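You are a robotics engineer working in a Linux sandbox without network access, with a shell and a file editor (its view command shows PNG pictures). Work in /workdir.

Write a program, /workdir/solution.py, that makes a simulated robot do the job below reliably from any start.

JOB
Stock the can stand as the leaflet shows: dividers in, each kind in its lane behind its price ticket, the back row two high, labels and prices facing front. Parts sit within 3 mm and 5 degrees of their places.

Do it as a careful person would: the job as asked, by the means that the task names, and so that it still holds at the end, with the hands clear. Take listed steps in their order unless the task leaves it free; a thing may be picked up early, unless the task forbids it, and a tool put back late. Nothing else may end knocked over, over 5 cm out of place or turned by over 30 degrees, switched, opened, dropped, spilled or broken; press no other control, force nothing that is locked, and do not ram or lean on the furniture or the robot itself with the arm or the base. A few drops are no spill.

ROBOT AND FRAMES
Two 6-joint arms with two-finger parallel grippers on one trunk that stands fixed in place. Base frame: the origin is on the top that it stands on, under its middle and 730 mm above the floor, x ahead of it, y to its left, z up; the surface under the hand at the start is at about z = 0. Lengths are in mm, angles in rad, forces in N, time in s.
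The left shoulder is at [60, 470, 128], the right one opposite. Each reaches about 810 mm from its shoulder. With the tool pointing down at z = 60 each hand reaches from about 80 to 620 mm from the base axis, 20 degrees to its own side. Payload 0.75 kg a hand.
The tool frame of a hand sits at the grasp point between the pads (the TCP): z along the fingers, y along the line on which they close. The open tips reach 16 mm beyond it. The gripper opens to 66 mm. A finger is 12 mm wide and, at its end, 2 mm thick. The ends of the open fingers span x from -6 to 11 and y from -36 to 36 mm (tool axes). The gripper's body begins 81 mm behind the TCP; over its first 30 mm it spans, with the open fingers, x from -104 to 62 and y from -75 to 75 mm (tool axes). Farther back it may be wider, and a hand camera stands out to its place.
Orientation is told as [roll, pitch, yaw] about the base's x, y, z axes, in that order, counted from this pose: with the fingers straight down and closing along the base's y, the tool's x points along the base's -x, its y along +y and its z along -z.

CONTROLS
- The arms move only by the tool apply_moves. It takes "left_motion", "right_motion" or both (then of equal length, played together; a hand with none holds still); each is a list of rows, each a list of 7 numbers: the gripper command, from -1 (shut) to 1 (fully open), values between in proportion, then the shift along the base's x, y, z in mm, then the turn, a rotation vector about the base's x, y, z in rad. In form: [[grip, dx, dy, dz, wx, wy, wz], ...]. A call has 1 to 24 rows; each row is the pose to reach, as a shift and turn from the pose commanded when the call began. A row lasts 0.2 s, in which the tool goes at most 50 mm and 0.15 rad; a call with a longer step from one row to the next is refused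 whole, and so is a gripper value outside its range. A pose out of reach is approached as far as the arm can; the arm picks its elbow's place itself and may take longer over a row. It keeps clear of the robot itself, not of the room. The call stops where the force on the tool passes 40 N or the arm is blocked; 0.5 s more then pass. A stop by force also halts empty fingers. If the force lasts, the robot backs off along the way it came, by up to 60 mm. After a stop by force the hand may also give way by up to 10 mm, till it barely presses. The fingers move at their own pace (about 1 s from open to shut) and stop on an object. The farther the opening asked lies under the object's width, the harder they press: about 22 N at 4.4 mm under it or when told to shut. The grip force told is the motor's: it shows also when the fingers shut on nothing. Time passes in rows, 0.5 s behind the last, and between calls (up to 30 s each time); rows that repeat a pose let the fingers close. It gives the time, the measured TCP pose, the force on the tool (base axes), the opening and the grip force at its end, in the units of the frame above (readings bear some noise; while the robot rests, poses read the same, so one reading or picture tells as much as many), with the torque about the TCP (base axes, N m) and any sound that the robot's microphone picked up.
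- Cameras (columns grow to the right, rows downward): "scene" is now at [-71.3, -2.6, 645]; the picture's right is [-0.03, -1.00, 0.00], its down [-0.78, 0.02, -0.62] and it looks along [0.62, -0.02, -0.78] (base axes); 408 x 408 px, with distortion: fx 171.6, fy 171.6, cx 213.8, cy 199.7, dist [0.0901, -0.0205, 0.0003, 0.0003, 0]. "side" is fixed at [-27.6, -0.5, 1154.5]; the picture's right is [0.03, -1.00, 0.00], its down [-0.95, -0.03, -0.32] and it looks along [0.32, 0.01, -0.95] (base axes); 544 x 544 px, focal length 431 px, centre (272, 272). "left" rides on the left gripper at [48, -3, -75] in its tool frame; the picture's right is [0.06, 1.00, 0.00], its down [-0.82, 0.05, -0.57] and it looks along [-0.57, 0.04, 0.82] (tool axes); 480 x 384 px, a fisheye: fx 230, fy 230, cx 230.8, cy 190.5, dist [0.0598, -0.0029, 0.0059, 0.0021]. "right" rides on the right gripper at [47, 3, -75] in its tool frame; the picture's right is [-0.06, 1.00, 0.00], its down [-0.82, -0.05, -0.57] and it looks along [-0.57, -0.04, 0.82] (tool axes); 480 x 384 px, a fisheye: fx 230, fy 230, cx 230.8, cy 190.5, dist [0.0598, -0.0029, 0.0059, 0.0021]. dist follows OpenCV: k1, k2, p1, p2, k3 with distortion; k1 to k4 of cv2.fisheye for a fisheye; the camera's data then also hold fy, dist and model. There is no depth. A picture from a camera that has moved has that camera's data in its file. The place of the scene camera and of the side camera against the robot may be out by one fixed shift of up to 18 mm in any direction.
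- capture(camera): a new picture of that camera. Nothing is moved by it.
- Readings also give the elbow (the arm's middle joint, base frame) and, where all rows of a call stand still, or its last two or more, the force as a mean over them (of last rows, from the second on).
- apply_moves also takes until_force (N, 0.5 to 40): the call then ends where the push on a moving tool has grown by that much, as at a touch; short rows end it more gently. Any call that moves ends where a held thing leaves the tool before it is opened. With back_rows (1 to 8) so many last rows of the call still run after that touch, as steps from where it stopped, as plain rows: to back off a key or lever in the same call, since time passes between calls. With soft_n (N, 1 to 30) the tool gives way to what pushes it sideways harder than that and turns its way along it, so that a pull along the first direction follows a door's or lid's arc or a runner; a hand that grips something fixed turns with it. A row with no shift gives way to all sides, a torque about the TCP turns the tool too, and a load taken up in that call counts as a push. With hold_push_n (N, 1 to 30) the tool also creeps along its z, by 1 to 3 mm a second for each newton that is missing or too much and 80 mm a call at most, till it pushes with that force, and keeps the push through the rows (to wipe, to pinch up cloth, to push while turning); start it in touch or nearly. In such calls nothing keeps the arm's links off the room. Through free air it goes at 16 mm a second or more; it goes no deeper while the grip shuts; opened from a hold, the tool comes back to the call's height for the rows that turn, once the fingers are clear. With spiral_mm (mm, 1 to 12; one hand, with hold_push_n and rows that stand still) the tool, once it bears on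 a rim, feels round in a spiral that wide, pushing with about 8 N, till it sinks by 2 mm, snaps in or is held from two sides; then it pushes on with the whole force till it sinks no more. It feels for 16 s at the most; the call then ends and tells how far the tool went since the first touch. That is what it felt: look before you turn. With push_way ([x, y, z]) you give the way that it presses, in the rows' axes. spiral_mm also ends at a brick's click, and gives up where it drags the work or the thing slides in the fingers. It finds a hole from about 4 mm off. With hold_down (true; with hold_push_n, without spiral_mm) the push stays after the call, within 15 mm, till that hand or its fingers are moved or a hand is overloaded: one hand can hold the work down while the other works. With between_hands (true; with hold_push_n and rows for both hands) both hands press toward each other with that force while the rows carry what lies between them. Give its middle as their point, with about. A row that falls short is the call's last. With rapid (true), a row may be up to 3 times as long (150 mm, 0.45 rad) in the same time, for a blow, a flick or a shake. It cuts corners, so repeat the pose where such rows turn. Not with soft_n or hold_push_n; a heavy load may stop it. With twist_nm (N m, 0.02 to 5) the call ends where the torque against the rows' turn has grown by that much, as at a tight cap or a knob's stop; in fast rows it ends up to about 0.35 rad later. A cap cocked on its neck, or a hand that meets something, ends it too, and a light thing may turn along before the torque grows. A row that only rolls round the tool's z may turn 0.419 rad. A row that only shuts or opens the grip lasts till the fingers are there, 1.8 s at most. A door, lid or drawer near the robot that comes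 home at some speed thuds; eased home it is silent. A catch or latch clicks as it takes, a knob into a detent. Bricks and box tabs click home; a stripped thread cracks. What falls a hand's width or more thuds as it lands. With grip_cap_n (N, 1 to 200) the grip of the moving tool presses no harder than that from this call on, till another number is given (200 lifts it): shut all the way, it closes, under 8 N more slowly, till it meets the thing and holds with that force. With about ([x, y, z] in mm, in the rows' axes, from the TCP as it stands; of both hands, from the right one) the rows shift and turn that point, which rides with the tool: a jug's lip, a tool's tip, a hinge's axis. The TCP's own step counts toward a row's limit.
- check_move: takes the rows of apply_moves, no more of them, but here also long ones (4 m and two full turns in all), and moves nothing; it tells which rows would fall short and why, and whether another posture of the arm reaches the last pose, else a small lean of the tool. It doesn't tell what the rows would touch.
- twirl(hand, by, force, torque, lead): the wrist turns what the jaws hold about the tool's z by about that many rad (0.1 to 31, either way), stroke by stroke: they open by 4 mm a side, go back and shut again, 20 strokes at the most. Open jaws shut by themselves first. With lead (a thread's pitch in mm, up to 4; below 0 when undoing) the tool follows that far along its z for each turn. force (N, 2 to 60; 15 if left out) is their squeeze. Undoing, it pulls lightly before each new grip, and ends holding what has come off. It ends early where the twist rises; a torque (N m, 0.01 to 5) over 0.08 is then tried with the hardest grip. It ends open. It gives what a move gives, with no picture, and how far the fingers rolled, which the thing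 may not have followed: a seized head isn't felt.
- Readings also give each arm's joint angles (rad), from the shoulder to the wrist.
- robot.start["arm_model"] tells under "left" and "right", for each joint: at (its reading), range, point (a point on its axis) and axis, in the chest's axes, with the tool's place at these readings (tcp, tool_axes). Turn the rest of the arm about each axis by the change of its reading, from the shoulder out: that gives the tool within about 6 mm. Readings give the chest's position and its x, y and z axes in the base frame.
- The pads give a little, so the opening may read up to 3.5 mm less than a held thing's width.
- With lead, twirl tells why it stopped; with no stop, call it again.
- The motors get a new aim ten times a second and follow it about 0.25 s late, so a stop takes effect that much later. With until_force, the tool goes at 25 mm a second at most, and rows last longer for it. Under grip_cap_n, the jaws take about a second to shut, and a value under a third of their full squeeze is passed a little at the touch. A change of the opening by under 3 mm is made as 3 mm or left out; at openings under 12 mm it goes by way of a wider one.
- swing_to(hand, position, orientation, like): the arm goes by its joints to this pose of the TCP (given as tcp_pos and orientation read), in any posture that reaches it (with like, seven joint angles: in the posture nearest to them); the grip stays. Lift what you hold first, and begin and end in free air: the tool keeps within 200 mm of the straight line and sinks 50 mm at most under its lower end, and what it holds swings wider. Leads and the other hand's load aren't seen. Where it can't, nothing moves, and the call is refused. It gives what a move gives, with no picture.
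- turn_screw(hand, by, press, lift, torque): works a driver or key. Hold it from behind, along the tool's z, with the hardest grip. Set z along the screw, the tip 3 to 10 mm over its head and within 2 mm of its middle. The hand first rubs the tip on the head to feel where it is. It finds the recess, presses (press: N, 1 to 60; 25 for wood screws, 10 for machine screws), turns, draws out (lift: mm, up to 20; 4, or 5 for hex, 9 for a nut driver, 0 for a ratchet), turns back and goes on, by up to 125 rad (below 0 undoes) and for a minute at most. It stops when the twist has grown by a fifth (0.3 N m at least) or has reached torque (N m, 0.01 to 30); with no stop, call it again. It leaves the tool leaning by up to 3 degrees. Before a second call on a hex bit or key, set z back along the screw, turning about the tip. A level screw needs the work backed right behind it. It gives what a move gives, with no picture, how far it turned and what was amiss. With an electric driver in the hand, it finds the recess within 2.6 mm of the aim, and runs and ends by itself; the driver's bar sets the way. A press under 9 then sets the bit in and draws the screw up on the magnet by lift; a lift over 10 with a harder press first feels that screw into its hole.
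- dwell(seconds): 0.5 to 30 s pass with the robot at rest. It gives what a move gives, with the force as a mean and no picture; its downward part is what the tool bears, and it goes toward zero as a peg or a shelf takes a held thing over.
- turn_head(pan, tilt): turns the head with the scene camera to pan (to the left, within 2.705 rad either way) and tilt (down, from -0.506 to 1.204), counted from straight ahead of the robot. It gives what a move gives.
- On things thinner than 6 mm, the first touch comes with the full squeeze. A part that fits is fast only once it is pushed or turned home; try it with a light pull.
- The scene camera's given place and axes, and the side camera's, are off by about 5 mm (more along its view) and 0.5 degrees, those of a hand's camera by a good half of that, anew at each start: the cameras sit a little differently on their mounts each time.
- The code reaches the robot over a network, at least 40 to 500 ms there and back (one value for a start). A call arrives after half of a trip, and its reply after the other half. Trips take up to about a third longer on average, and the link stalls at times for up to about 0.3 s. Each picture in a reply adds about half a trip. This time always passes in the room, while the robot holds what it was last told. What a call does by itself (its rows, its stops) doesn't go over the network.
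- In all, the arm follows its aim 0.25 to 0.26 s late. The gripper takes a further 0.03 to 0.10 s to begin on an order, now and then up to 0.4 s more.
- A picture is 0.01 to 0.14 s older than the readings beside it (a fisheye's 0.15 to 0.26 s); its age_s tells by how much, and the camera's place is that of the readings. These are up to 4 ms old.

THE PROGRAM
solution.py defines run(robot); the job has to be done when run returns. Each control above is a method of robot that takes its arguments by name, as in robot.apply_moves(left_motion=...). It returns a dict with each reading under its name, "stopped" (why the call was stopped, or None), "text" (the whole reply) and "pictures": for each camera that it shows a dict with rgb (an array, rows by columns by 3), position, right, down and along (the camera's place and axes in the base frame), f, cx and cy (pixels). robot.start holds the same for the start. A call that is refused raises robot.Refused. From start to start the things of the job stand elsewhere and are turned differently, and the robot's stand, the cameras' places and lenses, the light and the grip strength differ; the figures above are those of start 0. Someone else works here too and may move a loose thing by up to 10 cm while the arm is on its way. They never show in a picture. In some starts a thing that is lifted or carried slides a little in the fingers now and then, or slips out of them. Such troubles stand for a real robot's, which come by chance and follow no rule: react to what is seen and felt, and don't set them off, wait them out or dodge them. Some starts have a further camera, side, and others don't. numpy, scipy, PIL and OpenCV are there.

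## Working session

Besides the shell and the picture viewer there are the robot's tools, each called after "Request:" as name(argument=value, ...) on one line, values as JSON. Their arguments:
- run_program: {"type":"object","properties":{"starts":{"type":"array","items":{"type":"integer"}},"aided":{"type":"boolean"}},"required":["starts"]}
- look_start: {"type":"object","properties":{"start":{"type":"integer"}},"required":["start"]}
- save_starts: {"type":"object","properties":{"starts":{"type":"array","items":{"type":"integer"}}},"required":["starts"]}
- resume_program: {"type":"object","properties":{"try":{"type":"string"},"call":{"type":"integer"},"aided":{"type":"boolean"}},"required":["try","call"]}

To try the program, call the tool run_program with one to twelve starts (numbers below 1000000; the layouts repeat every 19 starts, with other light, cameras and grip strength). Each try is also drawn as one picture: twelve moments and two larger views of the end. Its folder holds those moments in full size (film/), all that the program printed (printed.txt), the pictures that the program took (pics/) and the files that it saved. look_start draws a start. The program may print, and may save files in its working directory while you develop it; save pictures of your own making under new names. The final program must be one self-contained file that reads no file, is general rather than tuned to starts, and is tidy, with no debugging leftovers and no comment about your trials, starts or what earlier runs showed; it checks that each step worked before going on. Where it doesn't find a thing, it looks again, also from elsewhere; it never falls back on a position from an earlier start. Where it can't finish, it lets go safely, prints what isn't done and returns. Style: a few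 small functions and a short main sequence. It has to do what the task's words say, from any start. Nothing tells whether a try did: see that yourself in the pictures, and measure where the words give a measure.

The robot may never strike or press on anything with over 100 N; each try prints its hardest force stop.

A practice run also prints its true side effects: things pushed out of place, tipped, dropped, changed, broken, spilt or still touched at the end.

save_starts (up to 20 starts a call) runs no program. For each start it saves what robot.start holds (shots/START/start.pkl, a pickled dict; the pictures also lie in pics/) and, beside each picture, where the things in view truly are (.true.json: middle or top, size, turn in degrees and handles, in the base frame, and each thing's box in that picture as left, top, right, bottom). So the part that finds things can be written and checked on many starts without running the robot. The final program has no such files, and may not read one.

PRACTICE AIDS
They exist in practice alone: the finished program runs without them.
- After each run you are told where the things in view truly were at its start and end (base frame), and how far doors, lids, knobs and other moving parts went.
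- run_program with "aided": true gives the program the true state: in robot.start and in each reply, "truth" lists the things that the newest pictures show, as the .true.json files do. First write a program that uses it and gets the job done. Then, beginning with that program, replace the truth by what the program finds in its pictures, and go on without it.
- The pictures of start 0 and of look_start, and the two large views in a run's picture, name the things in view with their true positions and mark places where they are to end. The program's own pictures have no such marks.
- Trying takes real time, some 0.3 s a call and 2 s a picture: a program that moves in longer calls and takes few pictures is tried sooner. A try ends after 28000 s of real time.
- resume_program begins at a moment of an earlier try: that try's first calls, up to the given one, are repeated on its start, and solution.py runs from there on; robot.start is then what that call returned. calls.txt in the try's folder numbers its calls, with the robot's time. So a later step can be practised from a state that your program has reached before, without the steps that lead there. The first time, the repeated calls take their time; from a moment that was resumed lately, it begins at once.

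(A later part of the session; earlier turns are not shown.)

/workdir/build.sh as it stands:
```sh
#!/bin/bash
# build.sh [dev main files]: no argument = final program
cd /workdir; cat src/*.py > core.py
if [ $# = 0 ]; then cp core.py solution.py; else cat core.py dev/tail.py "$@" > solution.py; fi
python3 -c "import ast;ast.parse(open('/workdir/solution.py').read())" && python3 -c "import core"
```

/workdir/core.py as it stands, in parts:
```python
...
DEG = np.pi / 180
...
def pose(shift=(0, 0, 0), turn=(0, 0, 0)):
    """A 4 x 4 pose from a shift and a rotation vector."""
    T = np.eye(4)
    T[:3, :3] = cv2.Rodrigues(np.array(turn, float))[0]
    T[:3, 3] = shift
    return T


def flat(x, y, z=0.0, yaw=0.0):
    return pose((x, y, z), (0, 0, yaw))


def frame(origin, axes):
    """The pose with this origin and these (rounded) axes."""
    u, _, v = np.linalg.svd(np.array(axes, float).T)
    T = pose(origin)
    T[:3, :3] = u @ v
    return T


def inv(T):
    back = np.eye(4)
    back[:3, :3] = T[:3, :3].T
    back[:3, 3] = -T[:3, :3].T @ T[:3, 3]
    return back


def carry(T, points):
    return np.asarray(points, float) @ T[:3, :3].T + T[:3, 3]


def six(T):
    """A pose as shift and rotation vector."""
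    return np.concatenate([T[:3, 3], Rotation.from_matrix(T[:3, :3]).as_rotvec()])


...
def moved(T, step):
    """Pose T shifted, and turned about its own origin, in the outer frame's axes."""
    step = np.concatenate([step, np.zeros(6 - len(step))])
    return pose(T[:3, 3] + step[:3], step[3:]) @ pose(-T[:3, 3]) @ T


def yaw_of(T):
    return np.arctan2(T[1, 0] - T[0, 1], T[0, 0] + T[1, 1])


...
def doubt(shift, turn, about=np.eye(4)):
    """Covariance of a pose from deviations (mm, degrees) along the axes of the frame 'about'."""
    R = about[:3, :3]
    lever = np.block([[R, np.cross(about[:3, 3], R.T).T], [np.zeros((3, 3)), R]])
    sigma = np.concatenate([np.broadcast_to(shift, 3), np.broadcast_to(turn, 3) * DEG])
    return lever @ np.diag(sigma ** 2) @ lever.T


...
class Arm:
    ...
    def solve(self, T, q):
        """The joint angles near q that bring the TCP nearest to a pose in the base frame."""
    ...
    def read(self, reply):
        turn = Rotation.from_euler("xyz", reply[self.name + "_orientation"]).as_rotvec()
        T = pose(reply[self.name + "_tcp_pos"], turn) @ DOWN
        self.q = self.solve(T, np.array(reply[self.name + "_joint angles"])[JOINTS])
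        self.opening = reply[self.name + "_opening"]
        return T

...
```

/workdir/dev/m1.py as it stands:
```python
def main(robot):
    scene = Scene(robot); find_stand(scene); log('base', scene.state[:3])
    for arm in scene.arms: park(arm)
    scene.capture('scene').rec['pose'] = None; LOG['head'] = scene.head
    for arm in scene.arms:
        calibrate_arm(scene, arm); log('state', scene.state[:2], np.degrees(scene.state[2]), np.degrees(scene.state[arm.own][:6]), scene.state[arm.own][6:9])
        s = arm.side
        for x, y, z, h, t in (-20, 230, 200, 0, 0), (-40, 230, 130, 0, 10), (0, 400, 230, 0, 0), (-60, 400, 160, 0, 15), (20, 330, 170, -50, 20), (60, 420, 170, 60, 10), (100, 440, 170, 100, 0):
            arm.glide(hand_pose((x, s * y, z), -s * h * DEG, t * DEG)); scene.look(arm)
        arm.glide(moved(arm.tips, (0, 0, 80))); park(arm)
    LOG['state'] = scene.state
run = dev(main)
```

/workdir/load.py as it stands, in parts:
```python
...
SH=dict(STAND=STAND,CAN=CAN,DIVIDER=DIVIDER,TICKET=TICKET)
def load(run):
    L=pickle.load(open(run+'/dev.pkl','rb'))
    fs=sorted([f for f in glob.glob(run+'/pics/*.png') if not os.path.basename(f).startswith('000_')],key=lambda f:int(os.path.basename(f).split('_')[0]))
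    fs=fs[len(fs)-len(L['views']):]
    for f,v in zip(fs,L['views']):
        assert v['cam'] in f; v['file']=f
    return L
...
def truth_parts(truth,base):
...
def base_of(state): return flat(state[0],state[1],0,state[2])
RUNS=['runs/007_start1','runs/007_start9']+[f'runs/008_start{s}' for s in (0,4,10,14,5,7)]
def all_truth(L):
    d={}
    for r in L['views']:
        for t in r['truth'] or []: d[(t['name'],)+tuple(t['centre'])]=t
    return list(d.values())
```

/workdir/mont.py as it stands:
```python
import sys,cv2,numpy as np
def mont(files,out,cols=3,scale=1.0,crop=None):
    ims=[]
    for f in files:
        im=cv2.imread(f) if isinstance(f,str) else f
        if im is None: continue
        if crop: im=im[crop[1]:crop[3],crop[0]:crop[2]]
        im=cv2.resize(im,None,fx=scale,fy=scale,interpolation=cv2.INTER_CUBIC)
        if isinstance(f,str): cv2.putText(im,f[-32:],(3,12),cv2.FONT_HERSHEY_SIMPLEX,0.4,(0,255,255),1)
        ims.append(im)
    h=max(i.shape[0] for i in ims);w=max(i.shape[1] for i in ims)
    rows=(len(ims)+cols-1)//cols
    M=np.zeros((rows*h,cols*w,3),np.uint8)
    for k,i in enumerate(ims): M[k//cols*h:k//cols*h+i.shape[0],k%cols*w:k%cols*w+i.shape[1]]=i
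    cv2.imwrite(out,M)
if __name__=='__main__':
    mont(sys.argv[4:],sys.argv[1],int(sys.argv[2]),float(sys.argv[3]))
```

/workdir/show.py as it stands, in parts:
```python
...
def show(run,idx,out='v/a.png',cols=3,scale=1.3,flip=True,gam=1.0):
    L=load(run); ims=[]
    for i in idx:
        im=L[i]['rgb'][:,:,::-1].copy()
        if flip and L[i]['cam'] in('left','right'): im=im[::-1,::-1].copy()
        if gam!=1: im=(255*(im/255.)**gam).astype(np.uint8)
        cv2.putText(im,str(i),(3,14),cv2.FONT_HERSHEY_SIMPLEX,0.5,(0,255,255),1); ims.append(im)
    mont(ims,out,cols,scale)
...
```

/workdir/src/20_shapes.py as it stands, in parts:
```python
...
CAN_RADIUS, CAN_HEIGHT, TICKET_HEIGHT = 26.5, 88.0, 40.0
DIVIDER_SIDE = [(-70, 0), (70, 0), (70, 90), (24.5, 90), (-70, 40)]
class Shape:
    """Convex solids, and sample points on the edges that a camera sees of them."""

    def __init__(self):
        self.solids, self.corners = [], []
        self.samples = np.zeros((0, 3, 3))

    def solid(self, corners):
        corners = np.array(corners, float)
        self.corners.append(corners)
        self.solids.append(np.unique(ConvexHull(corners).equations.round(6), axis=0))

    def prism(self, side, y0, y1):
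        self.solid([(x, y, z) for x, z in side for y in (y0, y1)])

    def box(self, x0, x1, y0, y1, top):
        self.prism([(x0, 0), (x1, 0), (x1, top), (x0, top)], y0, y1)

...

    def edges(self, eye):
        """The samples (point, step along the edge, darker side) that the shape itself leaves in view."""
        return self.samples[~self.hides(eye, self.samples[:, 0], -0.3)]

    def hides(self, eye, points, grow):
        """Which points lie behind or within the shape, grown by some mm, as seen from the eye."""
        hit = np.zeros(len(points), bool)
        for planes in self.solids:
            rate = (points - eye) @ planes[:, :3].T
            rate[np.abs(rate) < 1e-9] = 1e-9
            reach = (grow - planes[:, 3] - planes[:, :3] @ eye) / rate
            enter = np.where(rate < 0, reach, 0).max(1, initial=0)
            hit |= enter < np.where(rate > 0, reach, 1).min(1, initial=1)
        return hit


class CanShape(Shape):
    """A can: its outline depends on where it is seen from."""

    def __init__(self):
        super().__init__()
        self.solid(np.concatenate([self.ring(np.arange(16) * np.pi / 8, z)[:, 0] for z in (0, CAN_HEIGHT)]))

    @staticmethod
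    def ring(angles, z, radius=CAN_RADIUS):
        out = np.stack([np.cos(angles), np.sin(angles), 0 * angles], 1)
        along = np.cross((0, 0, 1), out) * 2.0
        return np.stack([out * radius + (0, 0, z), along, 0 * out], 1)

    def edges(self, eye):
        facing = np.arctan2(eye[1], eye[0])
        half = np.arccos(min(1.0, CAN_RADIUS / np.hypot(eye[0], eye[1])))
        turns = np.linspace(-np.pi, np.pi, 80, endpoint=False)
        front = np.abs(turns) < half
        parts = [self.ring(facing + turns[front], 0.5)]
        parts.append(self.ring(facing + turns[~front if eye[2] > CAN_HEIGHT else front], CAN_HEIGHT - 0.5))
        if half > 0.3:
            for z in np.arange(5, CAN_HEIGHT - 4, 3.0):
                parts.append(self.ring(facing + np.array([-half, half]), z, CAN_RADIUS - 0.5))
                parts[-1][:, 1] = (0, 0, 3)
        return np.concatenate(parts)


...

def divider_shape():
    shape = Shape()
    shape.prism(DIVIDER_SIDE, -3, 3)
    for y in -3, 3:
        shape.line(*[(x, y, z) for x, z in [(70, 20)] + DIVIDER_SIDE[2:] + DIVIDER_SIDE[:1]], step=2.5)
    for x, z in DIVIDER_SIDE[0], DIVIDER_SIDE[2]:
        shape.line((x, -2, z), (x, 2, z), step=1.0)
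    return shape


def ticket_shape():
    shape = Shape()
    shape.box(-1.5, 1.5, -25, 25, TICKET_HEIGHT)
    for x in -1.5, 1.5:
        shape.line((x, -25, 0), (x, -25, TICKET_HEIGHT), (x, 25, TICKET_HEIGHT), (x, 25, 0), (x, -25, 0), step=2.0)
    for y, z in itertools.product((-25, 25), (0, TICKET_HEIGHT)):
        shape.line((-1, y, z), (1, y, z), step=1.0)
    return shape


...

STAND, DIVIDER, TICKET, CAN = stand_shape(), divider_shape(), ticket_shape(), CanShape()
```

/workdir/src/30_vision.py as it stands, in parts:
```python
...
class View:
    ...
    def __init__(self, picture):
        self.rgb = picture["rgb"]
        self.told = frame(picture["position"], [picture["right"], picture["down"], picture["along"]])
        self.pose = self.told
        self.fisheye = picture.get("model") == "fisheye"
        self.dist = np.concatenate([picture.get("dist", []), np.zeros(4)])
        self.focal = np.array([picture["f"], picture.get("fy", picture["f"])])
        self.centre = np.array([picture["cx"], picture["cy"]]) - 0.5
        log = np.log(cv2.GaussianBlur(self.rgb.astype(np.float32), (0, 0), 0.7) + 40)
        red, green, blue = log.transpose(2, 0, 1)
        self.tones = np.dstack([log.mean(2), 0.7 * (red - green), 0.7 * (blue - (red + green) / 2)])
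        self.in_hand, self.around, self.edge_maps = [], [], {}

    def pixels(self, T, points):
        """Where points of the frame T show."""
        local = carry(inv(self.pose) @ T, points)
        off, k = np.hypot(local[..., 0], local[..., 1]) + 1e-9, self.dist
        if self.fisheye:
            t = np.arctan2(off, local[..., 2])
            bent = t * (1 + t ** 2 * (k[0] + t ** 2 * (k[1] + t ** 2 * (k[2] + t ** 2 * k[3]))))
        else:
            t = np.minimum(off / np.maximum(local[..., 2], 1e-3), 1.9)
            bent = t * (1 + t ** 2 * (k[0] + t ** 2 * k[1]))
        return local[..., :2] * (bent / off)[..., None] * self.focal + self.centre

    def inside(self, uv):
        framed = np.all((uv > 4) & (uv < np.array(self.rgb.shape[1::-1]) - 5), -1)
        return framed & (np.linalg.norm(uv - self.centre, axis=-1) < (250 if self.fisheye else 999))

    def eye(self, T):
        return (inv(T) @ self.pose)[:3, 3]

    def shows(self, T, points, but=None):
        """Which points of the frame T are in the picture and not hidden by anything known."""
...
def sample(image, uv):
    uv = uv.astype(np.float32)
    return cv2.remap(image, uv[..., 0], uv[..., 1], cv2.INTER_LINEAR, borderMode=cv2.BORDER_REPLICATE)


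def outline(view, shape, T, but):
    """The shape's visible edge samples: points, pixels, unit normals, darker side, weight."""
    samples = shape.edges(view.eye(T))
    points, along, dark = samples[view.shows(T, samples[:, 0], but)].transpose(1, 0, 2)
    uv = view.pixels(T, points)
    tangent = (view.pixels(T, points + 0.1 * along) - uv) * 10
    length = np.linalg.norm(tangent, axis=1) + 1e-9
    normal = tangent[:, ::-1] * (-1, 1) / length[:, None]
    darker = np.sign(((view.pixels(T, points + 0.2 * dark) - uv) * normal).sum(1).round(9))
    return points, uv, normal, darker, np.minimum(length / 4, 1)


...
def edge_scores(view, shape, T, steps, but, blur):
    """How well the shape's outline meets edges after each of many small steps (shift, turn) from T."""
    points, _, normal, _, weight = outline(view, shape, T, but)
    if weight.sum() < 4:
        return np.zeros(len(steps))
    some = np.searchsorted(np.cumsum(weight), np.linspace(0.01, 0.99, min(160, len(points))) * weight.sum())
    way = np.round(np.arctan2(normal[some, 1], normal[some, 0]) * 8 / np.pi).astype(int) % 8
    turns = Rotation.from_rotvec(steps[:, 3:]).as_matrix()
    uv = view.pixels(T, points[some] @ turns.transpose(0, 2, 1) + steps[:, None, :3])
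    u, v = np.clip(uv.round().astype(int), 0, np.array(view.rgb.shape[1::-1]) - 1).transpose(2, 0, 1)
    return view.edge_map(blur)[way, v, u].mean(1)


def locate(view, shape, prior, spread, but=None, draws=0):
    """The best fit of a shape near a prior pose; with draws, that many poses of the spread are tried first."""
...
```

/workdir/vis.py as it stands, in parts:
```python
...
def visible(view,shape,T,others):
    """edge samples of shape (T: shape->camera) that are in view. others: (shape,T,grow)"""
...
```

```bash
cd /workdir
python3 - <<'E'
import re
p='/workdir/src/20_shapes.py'; s=open(p).read()
s=s.replace('''        self.solids, self.corners = [], []
        self.samples = np.zeros((0, 3, 3))

    def solid(self, corners):
        corners = np.array(corners, float)
        self.corners.append(corners)
        self.solids.append(np.unique(ConvexHull(corners).equations.round(6), axis=0))
''','''        self.solids = []
        self.samples, self.shell, self.core = np.zeros((0, 3, 3)), np.zeros((0, 3)), np.zeros((0, 3))

    def solid(self, corners, step=9.0):
        hull = ConvexHull(np.array(corners, float))
        self.solids.append(np.unique(hull.equations.round(6), axis=0))
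        for i, j in {tuple(sorted(pair)) for face in hull.simplices for pair in itertools.combinations(face, 2)}:
            a, b = hull.points[[i, j]]
            self.shell = np.concatenate([self.shell, np.linspace(a, b, int(np.linalg.norm(b - a) / step) + 2)])
        self.shell = self.shell[np.unique((self.shell / 3).round(), axis=0, return_index=True)[1]]
''')
s=s.replace('''    def hides(self, eye, points, grow):''','''    def skin(self, eye):
        """Points at which the shape shows its colour."""
        return self.core

    def distance(self, points):
        """About how far the points lie outside the shape; negative within it."""
        return np.min([(points @ planes[:, :3].T + planes[:, 3]).max(1) for planes in self.solids], 0)

    def hides(self, eye, points, grow):''')
s=s.replace('''        self.solid(np.concatenate([self.ring(np.arange(16) * np.pi / 8, z)[:, 0] for z in (0, CAN_HEIGHT)]))
''','''        self.solid(np.concatenate([self.ring(np.arange(16) * np.pi / 8, z)[:, 0] for z in (0, CAN_HEIGHT)]), 30.0)
        self.heart, self.girth = (0, 0, 55), 27.0
''')
s=s.replace('''    def edges(self, eye):
        facing =''','''    def skin(self, eye):
        half = np.arccos(min(1.0, 1.5 * CAN_RADIUS / np.hypot(eye[0], eye[1])))
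        turns = np.arctan2(eye[1], eye[0]) + np.arange(-half, half, 0.15)
        return np.concatenate([self.ring(turns, z)[:, 0] for z in (40, 59, 63, 79)])

    def edges(self, eye):
        facing =''')
s=s.replace('''    shape.prism(DIVIDER_SIDE, -3, 3)
''','''    shape.prism(DIVIDER_SIDE, -3, 3)
    shape.core = np.array([(x, 0, z) for x in range(-60, 61, 12) for z in range(30, min(86, 71 + x // 2), 10)], float)
    shape.heart, shape.girth = (0, 0, 60), 4.0
''')
s=s.replace('''    shape.box(-1.5, 1.5, -25, 25, TICKET_HEIGHT)
''','''    shape.box(-1.5, 1.5, -25, 25, TICKET_HEIGHT)
    shape.core = np.array([(0, y, z) for y in range(-22, 23, 4) for z in range(18, 39, 5)], float)
    shape.heart, shape.girth = (0, 0, 30), 6.0
''')
open(p,'w').write(s)
E
cat > src/35_finding.py <<'E'


# ---------------------------------------------------------------- finding the parts

HUES = {"red": (-14, 14, 0.4), "yellow": (39, 64, 0.55), "green": (78, 140, 0.36), "blue": (198, 240, 0.25)}


def tinted(view, colour):
    """Which pixels of the picture have this colour."""
    hue, saturation, value = view.hsv
    if colour == "white":
        return (saturation < 0.2) & (value > 0.2)
    low, high, least = HUES[colour]
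    return ((hue - low) % 360 < high - low) & (saturation > least) & (value > 0.07)


def tint_counts(view, shape, colour, T, but=None):
    """At how many of its visible points a thing at T shows this colour, and how many are visible."""
    points = shape.skin(view.eye(T))
    u, v = view.pixels(T, points[view.shows(T, points, but)]).round().astype(int).T
    return np.array([tinted(view, colour)[v, u].sum(), len(u)])


def coloured_cells(views, shape, colour, rest):
    """The cells of the table over which the pictures agree in showing this colour."""
    hearts = np.mgrid[-260:380:6, -640:560:6, 0:1].reshape(3, -1).T + (0, 0, carry(rest, shape.heart)[2])
    yes = no = 0
    for view in views:
        off = cv2.distanceTransform(np.uint8(~tinted(view, colour)), cv2.DIST_L2, 3)
        distance = np.linalg.norm(hearts - view.pose[:3, 3], axis=1)
        seen = view.shows(np.eye(4), hearts) & (distance < 480)
        near = sample(off, view.pixels(np.eye(4), hearts)[None])[0] * distance / view.focal[0] < shape.girth
        yes, no = yes + (seen & near), no + (seen & ~near)
    return np.unique((hearts[(yes >= 2) & (3 * no <= yes), :2] / 30).round(), axis=0) * 30


def rough_poses(views, shape, colour, rest, yaws):
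    """Poses, best first, at which a thing that rests like this meets the edges of the pictures."""
    turns = [0.0] if len(yaws) == 1 else np.arange(-6, 7, 3) * DEG
    steps = np.array([(x, y, 0, 0, 0, w) for x in range(-15, 16, 3) for y in range(-15, 16, 3) for w in turns])
    found = []
    for cell, yaw in itertools.product(coloured_cells(views, shape, colour, rest), yaws):
        T = flat(*cell, 0, yaw) @ pose(-carry(rest, shape.heart) * (1, 1, 0)) @ rest
        own = (steps.reshape(-1, 3) @ T[:3, :3]).reshape(-1, 6)
        scores = sum(edge_scores(view, shape, T, own, None, 2.0) for view in views)
        found.append((scores.max(), moved(T, steps[scores.argmax()])))
    return [T for score, T in sorted(found, key=lambda one: -one[0]) if score > 0.06]


def judge(views, shape, colour, T):
    """Fits a thing near T in all pictures: its pose, and how well outline and colour bear it out."""
    upright = pose(turn=six(inv(T))[3:])
    spread = doubt((2.5, 2.5, 1.0), (0.5, 0.5, 0.1 if shape is CAN else 2.5), upright)
    fits = [locate(view, shape, T, spread) for view in views]
    firmness = sum(fit.firmness for fit in fits) + np.linalg.inv(spread)
    step = np.linalg.solve(firmness, sum(fit.firmness @ six(inv(T) @ fit.pose) for fit in fits))
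    T = T @ pose(step[:3], step[3:])
    fits = [locate(view, shape, T, spread / 25) for view in views]
    support = sum(fit.support * fit.amount for fit in fits) / (sum(fit.amount for fit in fits) + 10)
    hits, count = sum(tint_counts(view, shape, colour, T) for view in views)
    return T, support, hits / (count + 5)
E
python3 - <<'E'
p='/workdir/src/30_vision.py'; s=open(p).read()
s=s.replace('''        log = np.log(cv2.GaussianBlur(self.rgb.astype(np.float32), (0, 0), 0.7) + 40)
''','''        smooth = cv2.GaussianBlur(self.rgb.astype(np.float32), (0, 0), 0.7)
        self.hsv = cv2.split(cv2.cvtColor(smooth / 255, cv2.COLOR_RGB2HSV))
        log = np.log(smooth + 40)
''')
s=s.replace("min(160, len(points))","min(90, len(points))")
open(p,'w').write(s)
E
./build.sh dev/m1.py; cat > t5.py <<'E'
from load import *
import time,sys
for run in RUNS[:int(sys.argv[1])]:
    L=load(run); base=base_of(L['state']); P=truth_parts(all_truth(L),base)
    recs=[r for r in L['views'] if 'mount' in r]
    Y=np.arange(-45,46,15)*DEG
    for shape,cols,idx,z,yaws in (DIVIDER,['white'],(3,4,5),7,Y),(TICKET,HUES,(13,14,15),7,Y),(CAN,['blue','red'],(3,5,6),4,[0]),(CAN,['yellow','green'],(13,15,16),4,[0]):
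        vs=[view(recs[i]) for i in idx]
        for c in cols:
            t=time.time(); R=rough_poses(vs,shape,c,flat(0,0,z),yaws); t1=time.time()-t
            out=[];done=[]
            for T in R:
                if any(np.linalg.norm(T[:2,3]-U[:2,3])<10 for U in done): continue
                done.append(T); U,sup,tint=judge(vs,shape,c,T)
                d=min([np.linalg.norm(U[:2,3]-W[:2,3]) for s,k,W in P if s is shape and k==c]+[999])
                if sup>.25 and tint>.25 or d<5: out.append('%d:(%.0f|%.2f,%.2f)'%(len(done),d,sup,tint))
                if len(done)>11: break
            print(run[-3:],shape is CAN and 'can' or '',c,len(R),'%.1fs %.1fs'%(t1,time.time()-t),*out)
E
OMP_NUM_THREADS=1 python3 t5.py 3
```

```text
rt1  white 799 10.4s 10.7s 1:(2|0.56,0.96) 2:(3|0.67,0.84) 4:(2|0.63,0.92) 9:(7|0.52,0.80) 11:(267|0.26,0.86)
rt1  red 21 0.5s 0.8s 1:(1|0.50,0.93) 3:(14|0.25,0.68)
rt1  yellow 91 1.2s 1.6s 2:(1|0.65,0.26) 3:(9|0.61,0.33) 6:(244|0.29,0.26)
rt1  green 49 0.7s 1.1s 1:(1|0.56,0.97)
rt1  blue 32 0.5s 0.9s 1:(1|0.62,0.89) 2:(15|0.33,0.66) 3:(24|0.34,0.44)
rt1 can blue 58 0.7s 1.2s 1:(2|0.61,0.56) 3:(2|0.45,0.66) 4:(4|0.45,0.70) 9:(10|0.29,0.48) 10:(169|0.25,0.26)
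rt1 can red 45 0.4s 1.0s 1:(4|0.54,0.80) 2:(83|0.61,0.91) 3:(2|0.56,0.85)
rt1 can yellow 51 0.6s 1.2s 1:(1|0.65,0.44) 4:(2|0.53,0.65) 7:(86|0.26,0.40)
rt1 can green 27 0.3s 0.8s 1:(0|0.53,0.48) 2:(1|0.51,0.47)
rt9  white 806 10.6s 10.9s 1:(2|0.79,0.97) 2:(225|0.27,0.91) 3:(6|0.69,0.97) 4:(2|0.88,0.97) 5:(314|0.32,0.71) 7:(3|0.88,0.97) 8:(148|0.43,0.81) 10:(5|0.71,0.97)
rt9  red 27 0.4s 0.5s 1:(4|0.55,0.90) 2:(12|0.34,0.65) 3:(15|0.28,0.63) 4:(8|0.32,0.62)
rt9  yellow 117 1.5s 1.8s 2:(4|0.49,0.96) 5:(144|0.25,0.34) 6:(157|0.28,0.52) 7:(135|0.29,0.37) 9:(147|0.29,0.68)
rt9  green 84 1.0s 1.4s 1:(4|0.47,0.85) 3:(110|0.30,0.33) 4:(248|0.26,0.39) 5:(231|0.28,0.46) 6:(208|0.30,0.32) 8:(128|0.30,0.58)
rt9  blue 27 0.3s 0.5s 2:(4|0.50,0.91) 4:(15|0.30,0.58)
rt9 can blue 57 0.7s 1.2s 1:(2|0.70,0.86) 4:(3|0.48,0.72) 6:(2|0.38,0.54) 7:(122|0.25,0.47)
rt9 can red 52 0.4s 1.0s 1:(82|0.65,0.82) 2:(4|0.61,0.75) 3:(3|0.57,0.80) 6:(12|0.26,0.60)
rt9 can yellow 53 0.6s 1.2s 1:(79|0.68,0.85) 3:(5|0.62,0.82)
rt9 can green 40 0.4s 0.9s 1:(79|0.54,0.72) 2:(6|0.55,0.69) 3:(4|0.49,0.61)
rt0  white 875 11.3s 11.6s 1:(4|0.80,0.95) 3:(2|0.57,0.92) 6:(161|0.28,0.95) 8:(268|0.36,0.44) 11:(224|0.26,0.97) 12:(6|0.70,0.95)
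rt0  red 32 0.6s 1.0s 1:(4|0.48,0.88)
rt0  yellow 149 1.9s 2.3s 1:(2|0.50,0.97) 2:(13|0.32,0.84) 3:(17|0.25,0.71) 4:(249|0.25,0.92) 9:(289|0.26,0.36) 10:(323|0.31,0.75)
rt0  green 56 0.7s 1.1s 1:(2|0.54,0.90) 3:(221|0.29,0.53) 7:(203|0.29,0.76)
rt0  blue 28 0.4s 0.8s 1:(2|0.47,0.89) 2:(10|0.34,0.80) 3:(20|0.26,0.61)
rt0 can blue 53 0.6s 1.2s 1:(5|0.59,0.80) 2:(5|0.60,0.73) 3:(5|0.49,0.71)
rt0 can red 49 0.4s 1.0s 1:(5|0.62,0.81) 2:(4|0.62,0.79) 3:(79|0.71,0.75)
rt0 can yellow 62 0.7s 1.3s 1:(5|0.50,0.83) 3:(79|0.53,0.83) 4:(5|0.41,0.61)
rt0 can green 45 0.4s 0.9s 1:(79|0.45,0.60) 3:(6|0.38,0.43)
```

```bash
cd /workdir && python3 - <<'E'
p='/workdir/src/35_finding.py'; s=open(p).read()
a=s.index('def rough_poses'); 
s=s[:a]+'''def rough_poses(views, shape, colour, rest, yaws):
    """Poses, best first, at which a thing that rests like this meets the edges of the pictures."""
    turns = [0.0] if len(yaws) == 1 else np.arange(-6, 7, 3) * DEG
    steps = np.array([(x, y, 0, 0, 0, w) for x in range(-15, 16, 3) for y in range(-15, 16, 3) for w in turns])
    found = []
    for cell, yaw in itertools.product(coloured_cells(views, shape, colour, rest), yaws):
        T = flat(*cell, 0, yaw) @ pose(-carry(rest, shape.heart) * (1, 1, 0)) @ rest
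        own = (steps.reshape(-1, 3) @ T[:3, :3]).reshape(-1, 6)
        scores = np.mean([edge_scores(view, shape, T, own, None, 2.0) for view in nearest(views, T, 3)], 0)
        found.append((scores.max(), moved(T, steps[scores.argmax()])))
    return [T for score, T in sorted(found, key=lambda one: -one[0]) if score > 0.015]


def nearest(views, T, count):
    """The pictures taken nearest to a place from the robot's side of it."""
    return sorted(views, key=lambda view: np.linalg.norm(view.pose[:2, 3] + (110, 0) - T[:2, 3]))[:count]


def judge(views, shape, colour, T):
    """Fits a thing near T in the pictures: its pose, and how well outline and colour bear it out."""
    upright = pose(turn=six(inv(T))[3:])
    spread = doubt((2.5, 2.5, 1.0), (0.5, 0.5, 0.1 if shape is CAN else 2.5), upright)
    fits = [locate(view, shape, T, spread) for view in views]
    firmness = sum(fit.firmness for fit in fits) + np.linalg.inv(spread)
    step = np.linalg.solve(firmness, sum(fit.firmness @ six(inv(T) @ fit.pose) for fit in fits))
    T = T @ pose(step[:3], step[3:])
    fits = [locate(view, shape, T, spread / 25) for view in views]
    support = sum(fit.support * fit.amount for fit in fits) / (sum(fit.amount for fit in fits) + 10)
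    hits, count = sum(tint_counts(view, shape, colour, T) for view in views)
    return support * min(1.0, hits / (count + 5) / 0.6), T


class Part:
    def __init__(self, shape, colour, T):
        self.shape, self.colour, self.pose, self.placed = shape, colour, T, False

    def __str__(self):
        return f"{self.colour} {self.shape.name}"


def overlaps(views, shape, T):
    """Whether a thing at T would lie within something that the pictures are known to show."""
    points = carry(T, shape.shell * 0.8 + 0.2 * np.array(shape.heart))
    return any(other.distance(carry(inv(P), points)).min() < (0 if other is STAND else 5) for _, other, P, _ in views[0].around)


def find_parts(views, wanted, rests):
    """Up to so many parts of each shape and colour; the surest come first and hide what is behind them."""
    hints = [(shape, colour, T) for (shape, colour), count in wanted.items() if count
             for rest, yaws in rests(shape) for T in spaced(rough_poses(views, shape, colour, rest, yaws), 8 + 5 * count)]
    parts, wanted = [], dict(wanted)
    for least in 0.5, 0.42, 0.36:
        hints = [hint for hint in hints if wanted[hint[:2]] and not overlaps(views, hint[0], hint[2])]
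        judged = [(*judge(nearest(views, T, 4), shape, colour, T), shape, colour) for shape, colour, T in hints]
        for score, T, shape, colour in sorted(judged, key=lambda one: -one[0]):
            if score > least and wanted[shape, colour] and not overlaps(views, shape, T):
                parts.append(Part(shape, colour, T))
                parts[-1].score = score
                wanted[shape, colour] -= 1
                for view in views:
                    view.around = view.around + [(parts[-1], shape, T, 1.0)]
    return parts


def spaced(poses, count):
    """The first poses of a list that lie apart from each other."""
    kept = []
    for T in poses:
        if len(kept) < count and all(np.linalg.norm(T[:3, 3] - U[:3, 3]) > 9 for U in kept):
            kept.append(T)
    return kept


def standing(shape):
    """How a part stands in its tray or rack: its pose over the origin, and the turns to try."""
    return [(flat(0, 0, 4), [0.0])] if shape is CAN else [(flat(0, 0, 7), np.arange(-45, 46, 15) * DEG)]
'''
open(p,'w').write(s)
p='/workdir/src/20_shapes.py'; s=open(p).read()
s=s.replace('''    def __init__(self):
        self.solids = []''','''    def __init__(self, name=""):
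        self.name, self.solids = name, []''').replace("super().__init__()",'super().__init__("can")')
s=s.replace('''def divider_shape():
    shape = Shape()''','''def divider_shape():
    shape = Shape("divider")''').replace('''def ticket_shape():
    shape = Shape()''','''def ticket_shape():
    shape = Shape("ticket")''')
open(p,'w').write(s)
E
./build.sh dev/m1.py; cat > t5.py <<'E'
from load import *
import time,sys
from multiprocessing import Pool
def one(run):
    L=load(run); base=base_of(L['state']); P=truth_parts(all_truth(L),base)
    recs=[r for r in L['views'] if 'mount' in r]
    vs=[view(recs[i]) for i in (3,4,5,6,13,14,15,16)]
    wanted={(DIVIDER,'white'):3,**{(TICKET,c):1 for c in HUES},**{(CAN,c):3 for c in HUES}}
    t=time.time(); parts=find_parts(vs,wanted,standing)
    out=[]
    for p in parts:
        d=min([np.linalg.norm(p.pose[:2,3]-W[:2,3]) for s,k,W in P if s is p.shape and k==p.colour]+[999])
        out.append('%s%s %.0f|%.2f'%(p.colour[0],p.shape.name[0],d,p.score))
    print(run[-3:],len(parts),'%.0fs'%(time.time()-t),*sorted(out,key=lambda x:x[1]+x[0]),sep='  ')
    return [(p.shape.name,p.colour,p.pose) for p in parts]
R=Pool(2).map(one,RUNS); pickle.dump(dict(zip(RUNS,R)),open('found.pkl','wb'))
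E
OMP_NUM_THREADS=1 python3 t5.py
```

```text
rt1  18  54s  bc 2|0.63  bc 4|0.51  bc 2|0.51  gc 84|0.50  gc 0|0.50  gc 1|0.49  rc 83|0.60  rc 3|0.53  rc 4|0.51  yc 84|0.70  yc 1|0.56  yc 1|0.52  wd 3|0.66  wd 2|0.63  wd 2|0.58  bt 1|0.56  gt 1|0.56  rt 1|0.49
rt0  18  58s  bc 5|0.60  bc 4|0.52  bc 5|0.54  gc 79|0.54  gc 6|0.41  rc 80|0.72  rc 4|0.57  rc 4|0.56  yc 79|0.58  yc 5|0.46  yc 5|0.51  wd 4|0.81  wd 5|0.73  wd 2|0.60  bt 3|0.42  gt 2|0.48  rt 4|0.48  yt 1|0.50
t10  16  52s  bc 1|0.60  bc 2|0.55  bc 1|0.54  gc 82|0.44  rc 84|0.68  rc 2|0.58  rc 1|0.55  yc 83|0.60  yc 5|0.50  yc 6|0.52  wd 3|0.87  wd 3|0.86  wd 2|0.81  bt 7|0.50  gt 5|0.56  rt 5|0.45
rt5  18  54s  bc 3|0.58  bc 4|0.54  bc 3|0.49  gc 3|0.50  gc 84|0.45  gc 5|0.38  rc 82|0.62  rc 3|0.53  rc 5|0.51  yc 84|0.66  yc 2|0.57  yc 5|0.44  wd 4|0.76  wd 3|0.63  bt 3|0.56  gt 2|0.60  rt 4|0.45  yt 5|0.49
rt9  19  59s  bc 2|0.67  bc 2|0.55  bc 2|0.47  gc 79|0.55  gc 6|0.54  gc 5|0.40  rc 82|0.63  rc 4|0.63  rc 3|0.57  yc 79|0.72  yc 4|0.58  yc 5|0.57  wd 3|0.87  wd 3|0.87  wd 2|0.80  bt 4|0.50  gt 4|0.46  rt 4|0.55  yt 4|0.47
rt4  15  60s  bc 4|0.50  bc 5|0.64  bc 3|0.52  gc 84|0.42  rc 88|0.64  rc 4|0.64  rc 4|0.55  yc 84|0.46  yc 1|0.40  wd 4|0.83  wd 3|0.77  wd 4|0.73  bt 3|0.43  gt 4|0.47  yt 3|0.61
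t14  19  51s  bc 2|0.51  bc 5|0.54  bc 5|0.47  gc 10|0.51  gc 77|0.44  gc 9|0.47  rc 82|0.67  rc 4|0.55  rc 4|0.56  yc 79|0.70  yc 9|0.61  yc 8|0.56  wd 4|0.76  wd 4|0.70  wd 4|0.66  bt 7|0.55  gt 7|0.52  rt 8|0.50  yt 7|0.64
rt7  19  51s  bc 4|0.61  bc 5|0.54  bc 4|0.53  gc 6|0.55  gc 86|0.52  gc 8|0.47  rc 82|0.69  rc 6|0.53  rc 5|0.53  yc 85|0.70  yc 6|0.59  yc 8|0.57  wd 6|0.82  wd 6|0.79  wd 5|0.72  bt 6|0.56  gt 6|0.60  rt 7|0.51  yt 6|0.66
```

```bash
cd /workdir && cat > t6.py <<'E'
from load import *
import cProfile,pstats
run=RUNS[1]
L=load(run); recs=[r for r in L['views'] if 'mount' in r]
vs=[view(recs[i]) for i in (3,4,5,6,13,14,15,16)]
wanted={(DIVIDER,'white'):3,**{(TICKET,c):1 for c in HUES},**{(CAN,c):3 for c in HUES}}
cProfile.run('parts=find_parts(vs,wanted,standing)','/tmp/p'); print(len(parts))
pstats.Stats('/tmp/p').sort_stats('cumtime').print_stats(16)
E
OMP_NUM_THREADS=1 python3 t6.py | tail -22 | cut -c1-130
```

```text
   Ordered by: cumulative time
   List reduced from 219 to 16 due to restriction <16>

   ncalls  tottime  percall  cumtime  percall filename:lineno(function)
        1    0.000    0.000   59.484   59.484 {built-in method builtins.exec}
        1    0.000    0.000   59.484   59.484 <string>:1(<module>)
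        1    0.004    0.004   59.484   59.484 /workdir/core.py:493(find_parts)
        9    0.107    0.012   43.571    4.841 /workdir/core.py:447(rough_poses)
    12366    6.875    0.001   41.314    0.003 /workdir/core.py:382(edge_scores)
    17276    0.503    0.000   21.929    0.001 /workdir/core.py:327(outline)
   109555   15.440    0.000   20.106    0.000 /workdir/core.py:281(pixels)
      231    0.010    0.000   15.809    0.068 /workdir/core.py:465(judge)
    18272    0.429    0.000   15.231    0.001 /workdir/core.py:300(shows)
     1848    0.007    0.000   13.629    0.007 /workdir/core.py:395(locate)
     1848    0.762    0.000   13.451    0.007 /workdir/core.py:360(refine)
    72947    6.954    0.000   13.318    0.000 /workdir/core.py:142(hides)
  1085039    7.009    0.000    7.009    0.000 {method 'reduce' of 'numpy.ufunc' objects}
     3986    0.318    0.000    5.794    0.001 /workdir/core.py:173(edges)
   117143    0.857    0.000    5.486    0.000 /workdir/core.py:162(ring)
   175357    4.300    0.000    4.331    0.000 /workdir/core.py:48(carry)
```

```bash
cd /workdir && python3 - <<'E'
p='/workdir/src/20_shapes.py'; s=open(p).read()
s=s.replace('''        self.shell = self.shell[np.unique((self.shell / 3).round(), axis=0, return_index=True)[1]]
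''','''        self.shell = self.shell[np.unique((self.shell / 3).round(), axis=0, return_index=True)[1]]
        self.middle = (self.shell.min(0) + self.shell.max(0)) / 2
        self.radius = np.linalg.norm(self.shell - self.middle, axis=1).max()
''')
a=s.index("        hit = np.zeros(len(points), bool)"); b=s.index("class CanShape")
s=s[:a]+'''        hit, rays, to_middle = np.zeros(len(points), bool), points - eye, self.middle - eye
        share = np.clip(rays @ to_middle / (rays ** 2).sum(1), 0, 1)
        near = ((share[:, None] * rays - to_middle) ** 2).sum(1) < (self.radius + 3) ** 2
        for planes in self.solids if near.any() else []:
            rate = planes[:, :3] @ rays[near].T
            rate[np.abs(rate) < 1e-9] = 1e-9
            reach = (grow - planes[:, 3] - planes[:, :3] @ eye)[:, None] / rate
            enter = np.where(rate < 0, reach, 0).max(0, initial=0)
            hit[near] |= enter < np.where(rate > 0, reach, 1).min(0, initial=1)
        return hit


'''+s[b:]
s=s.replace('''        return np.min([(points @ planes[:, :3].T + planes[:, 3]).max(1) for planes in self.solids], 0)''','''        return np.min([(planes[:, :3] @ points.T + planes[:, 3:]).max(0) for planes in self.solids], 0)''')
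s=s.replace('''        out = np.stack([np.cos(angles), np.sin(angles), 0 * angles], 1)
        along = np.cross((0, 0, 1), out) * 2.0
        return np.stack([out * radius + (0, 0, z), along, 0 * out], 1)
''','''        c, s, z = np.broadcast_arrays(np.cos(angles), np.sin(angles), z)
        return np.array([radius * c, radius * s, z, -2 * s, 2 * c] + [0 * z] * 4).T.reshape(-1, 3, 3)
''')
s=s.replace('''        if half > 0.3:
            for z in np.arange(5, CAN_HEIGHT - 4, 3.0):
                parts.append(self.ring(facing + np.array([-half, half]), z, CAN_RADIUS - 0.5))
                parts[-1][:, 1] = (0, 0, 3)
''','''        for side in (-half, half) if half > 0.3 else ():
            parts.append(self.ring(facing + side, np.arange(5, CAN_HEIGHT - 4, 3.0), CAN_RADIUS - 0.5))
            parts[-1][:, 1] = (0, 0, 3)
''')
s=s.replace('''STAND, DIVIDER, TICKET, CAN =''','''def bounds_shape():
    """Room that the hands keep out of: the leaflets behind the work and the neighbouring job on its left."""
    shape = Shape()
    for foot, y0, y1 in (198, -200, 200), (222, 270, 800):
        shape.solid([(foot + x, y, z) for x, z in ((0, 0), (210, 420), (210, 0)) for y in (y0, y1)], 500.0)
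    shape.solid([(x, y, z) for x in (-80, 180) for y, z in ((540, 0), (540, 145), (620, 215), (800, 215), (800, 0))], 500.0)
    return shape


BOUNDS = bounds_shape()
STAND, DIVIDER, TICKET, CAN =''')
open(p,'w').write(s)
p='/workdir/src/30_vision.py'; s=open(p).read()
a=s.index("        local = carry(inv(self.pose) @ T, points)"); b=s.index("    def inside")
s=s[:a]+'''        local = (inv(self.pose) @ T).astype(np.float32)
        x, y, z = local[:3, :3] @ np.float32(points).reshape(-1, 3).T + local[:3, 3:]
        off, k = np.sqrt(x * x + y * y) + 1e-6, self.dist.tolist()
        t = np.arctan2(off, z) if self.fisheye else np.minimum(off / np.maximum(z, 1e-3), 1.9)
        tt = t * t
        bent = t / off * (1 + tt * (k[0] + tt * (k[1] + self.fisheye * tt * (k[2] + tt * k[3]))))
        return (np.stack([x * bent, y * bent], -1) * self.focal + self.centre).reshape(*np.shape(points)[:-1], 2)

'''+s[b:]
s=s.replace("0.2 * dark) - uv) * normal).sum(1).round(9))","dark) - uv) * normal).sum(1).round(3))")
open(p,'w').write(s)
p='/workdir/src/35_finding.py'; s=open(p).read()
s=s.replace('''    yes = no = 0
''','''    hearts, yes, no = hearts[BOUNDS.distance(hearts) > 15], 0, 0
''')
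s=s.replace('''    for view in views:
        off = cv2''','''    for view in views:
        off = cv2''')
open(p,'w').write(s)
E
./build.sh dev/m1.py; OMP_NUM_THREADS=1 python3 t6.py | tail -19 | cut -c1-130
```

```text
   ncalls  tottime  percall  cumtime  percall filename:lineno(function)
        1    0.000    0.000   32.837   32.837 {built-in method builtins.exec}
        1    0.000    0.000   32.837   32.837 <string>:1(<module>)
        1    0.004    0.004   32.837   32.837 /workdir/core.py:503(find_parts)
        9    0.103    0.011   23.685    2.632 /workdir/core.py:457(rough_poses)
     9999    6.024    0.001   22.568    0.002 /workdir/core.py:392(edge_scores)
    97576    8.502    0.000    9.919    0.000 /workdir/core.py:293(pixels)
      222    0.009    0.000    9.068    0.041 /workdir/core.py:475(judge)
    14813    0.430    0.000    8.820    0.001 /workdir/core.py:337(outline)
     1776    0.007    0.000    7.349    0.004 /workdir/core.py:405(locate)
     1776    0.731    0.000    7.188    0.004 /workdir/core.py:370(refine)
    15773    0.381    0.000    5.906    0.000 /workdir/core.py:310(shows)
    62981    3.037    0.000    4.318    0.000 /workdir/core.py:144(hides)
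    72073    0.027    0.000    2.678    0.000 {method 'clip' of 'numpy.ndarray' objects}
```

```bash
cd /workdir
cat > src/37_labels.py <<'E'


# ---------------------------------------------------------------- reading which way a can's label faces

BANDS = (68, 77), (46, 55), (22, 34)
BLANK_BAND = 60, 64
TURNS = np.arange(-180, 180) * DEG


def label_bands(view, T, but):
    """Brightness against the blank label, and its weight, by band and by degree around a can's front."""
    outward = -np.stack([np.cos(TURNS), np.sin(TURNS), 0 * TURNS], 1)
    levels, weights = [], []
    for low, high in BANDS + (BLANK_BAND,):
        points = outward * (CAN_RADIUS - 0.5) + np.linspace(low, high, 7)[:, None, None] * (0, 0, 1)
        sight = view.eye(T) - points[3]
        distance = np.linalg.norm(sight, axis=1)
        facing = np.maximum((sight * outward).sum(1) / distance - 0.2, 0)
        seen = view.shows(T, points[[0, -1]].reshape(-1, 3), but).reshape(2, -1).all(0)
        levels.append(sample(view.tones[..., 0], view.pixels(T, points)).mean(0))
        weights.append(seen * facing * (150 / distance) ** 2)
    return np.array(levels[:-1]) - levels[-1], np.array(weights[:-1]) * (weights[-1] > 0)


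def label_turn(views, colour, T, but):
    """By how much a can is turned beyond its pose T, and how well its label then matches."""
    ink = np.array([np.interp(TURNS, TURNS[::3], list(map(int, row)), period=2 * np.pi) for row in LABELS[colour]])
    turned = np.array([np.roll(ink, shift, 1) for shift in range(-180, 180)])
    both = seen = known = 1e-9
    for view in views:
        level, weight = label_bands(view, T, but)
        share = weight / (weight.sum(1, keepdims=True) + 1e-9)
        level = level - (level * share).sum(1, keepdims=True)
        model = turned - (turned * share).sum(2, keepdims=True)
        both, seen = both + (weight * level * model).sum((1, 2)), seen + (weight * (level ** 2 + 0.0002)).sum()
        known = known + (weight * (model ** 2 + 0.05)).sum((1, 2))
    match = both / np.sqrt(seen * known)
    return TURNS[match.argmax()], match.max()
E
cat > mklab.py <<'E'
from load import *
from mont import mont
def gather(run):
    L=load(run); base=base_of(L['state']); P=truth_parts(all_truth(L),base)
    F=[Part(SH[n.upper()],c,T) for n,c,T in pickle.load(open('found.pkl','rb'))[run]]
    for s,k,W in P:
        d=[p for p in F if p.shape is s and p.colour==k and np.linalg.norm(p.pose[:2,3]-W[:2,3])<14]
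        if not d: F.append(Part(s,k,W)); d=F[-1:]
        if s is CAN: d[0].pose=flat(*d[0].pose[:3,3],yaw_of(W)-L['state'][2]); d[0].known=True
    out=[]
    for r in L['views']:
        if 'mount' not in r: continue
        v=view(r); v.around+=[(p,p.shape,p.pose,2.5) for p in F]
        for i,p in enumerate(F):
            if not hasattr(p,'known'): continue
            f=locate(v,CAN,p.pose,doubt((2,2,0.7),(.2,.2,.01)),p)
            if f.amount>30 and f.support>0.45: out.append((run,i,p.colour,v,f.pose,p))
    return out
def build(D):
    LAB={}
    for c in HUES:
        B=[label_bands(v,T,p) for run,i,k,v,T,p in D if k==c]
        l=np.array([b[0] for b in B]); w=np.array([b[1] for b in B])**2
        m=(l*w).sum(0)/(w.sum(0)+1e-6)
        for _ in range(3):
            ww=w/(1+((l-m)/0.08)**2); m=(l*ww).sum(0)/(ww.sum(0)+1e-5)
        blank=np.median(m[:,np.r_[75:115,245:272]],1,keepdims=True); m=np.where(w.sum(0)>1e-3,m-blank,0)
        m=(m+np.roll(m,1,1)*.7+np.roll(m,-1,1)*.7)[:,::3]/2.4
        lo,hi=m.min(),m.max(); u=(hi-lo)/9; z=round(-lo/u)
        LAB[c]=[''.join(str(int(np.clip(round(x/u)+z,0,9))) for x in row) for row in m]
    return LAB
if __name__=='__main__':
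    D=[x for run in RUNS for x in gather(run)]
    LAB=build(D)
    for c in LAB: print(c); print('\n'.join(LAB[c]))
    pickle.dump(LAB,open('lab.pkl','wb'))
    core.LABELS=LAB
    for c in HUES:
        E=np.array([(*label_turn([v],k,T,p),label_bands(v,T,p)[1].sum()) for run,i,k,v,T,p in D if k==c]); E[:,0]/=DEG
        for lo,hi in (0.5,4),(4,15),(15,1e9):
            e=E[(E[:,2]>lo)&(E[:,2]<hi)]; g=e[e[:,1]>.6]
            print(c,lo,len(e),len(g),'bad',(abs(g[:,0])>8).sum(),'med',np.median(abs(g[:,0])).round(1),'p90',np.percentile(abs(g[:,0]),90).round(1) if len(g) else 0,'match %.2f'%np.median(e[:,1]))
E
./build.sh dev/m1.py; OMP_NUM_THREADS=1 python3 mklab.py
```

```text
red
111111111111111111111111111111111111111112247887677776566667777777777779877752111221111111111111111111111111122111111112
001245666666666678888841111111111111111112343343334333333333332344454455555566422221122211123434433333333333111111111111
111245555556676777666631111111111111111111111111111111111111111111111112111111111110000000002554433322211111111111111111
yellow
433333333333333223332333333333333333333344443223333333333333333333333333332334333333333333333333344444444567777777865544
223455566667777778999974333333333333333333321122111110001220011111111111220123333333333333332222222222211111111111111122
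122356674333488887776653333333233322222112245666666666554445555555666655556665555555545544456775333224434555566777543221
green
111111111011111111111111000111111111111111114677666665556665555555665555555532222222222222222221111111110000000000101111
001367777511111111111111111111111111111111355545555555545443234444433443343332100000000000012221111111222333333332111111
001258831111111111111111111111111232322222222211122233333332222332211111111000000000000000013554333223333443454698200000
blue
211111111111111111111111111011111101111111112465467577669878876788778888789974222222222222211111111111111111111222222222
112467777776663111111111111111111111111112455455566655666657776556566666555565322211222222224444445544444433333222211111
111257666556631111111111111110001111111223343444444444444333322210011111111122222222222222225897667777666654344554211111
red 0.5 4 4 bad 0 med 1.0 p90 1.0 match 0.90
red 4 13 12 bad 0 med 0.5 p90 1.9 match 0.88
red 15 51 51 bad 0 med 0.0 p90 1.0 match 0.95
yellow 0.5 3 2 bad 0 med 0.5 p90 0.9 match 0.61
yellow 4 8 4 bad 2 med 15.0 p90 92.0 match 0.58
yellow 15 49 31 bad 0 med 0.0 p90 1.0 match 0.73
green 0.5 4 2 bad 1 med 37.5 p90 65.9 match 0.64
green 4 16 12 bad 1 med 1.0 p90 1.9 match 0.82
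green 15 28 27 bad 0 med 1.0 p90 1.0 match 0.88
blue 0.5 1 1 bad 0 med 0.0 p90 0.0 match 0.94
blue 4 25 24 bad 1 med 1.0 p90 1.7 match 0.91
blue 15 68 66 bad 0 med 0.0 p90 1.0 match 0.92
```

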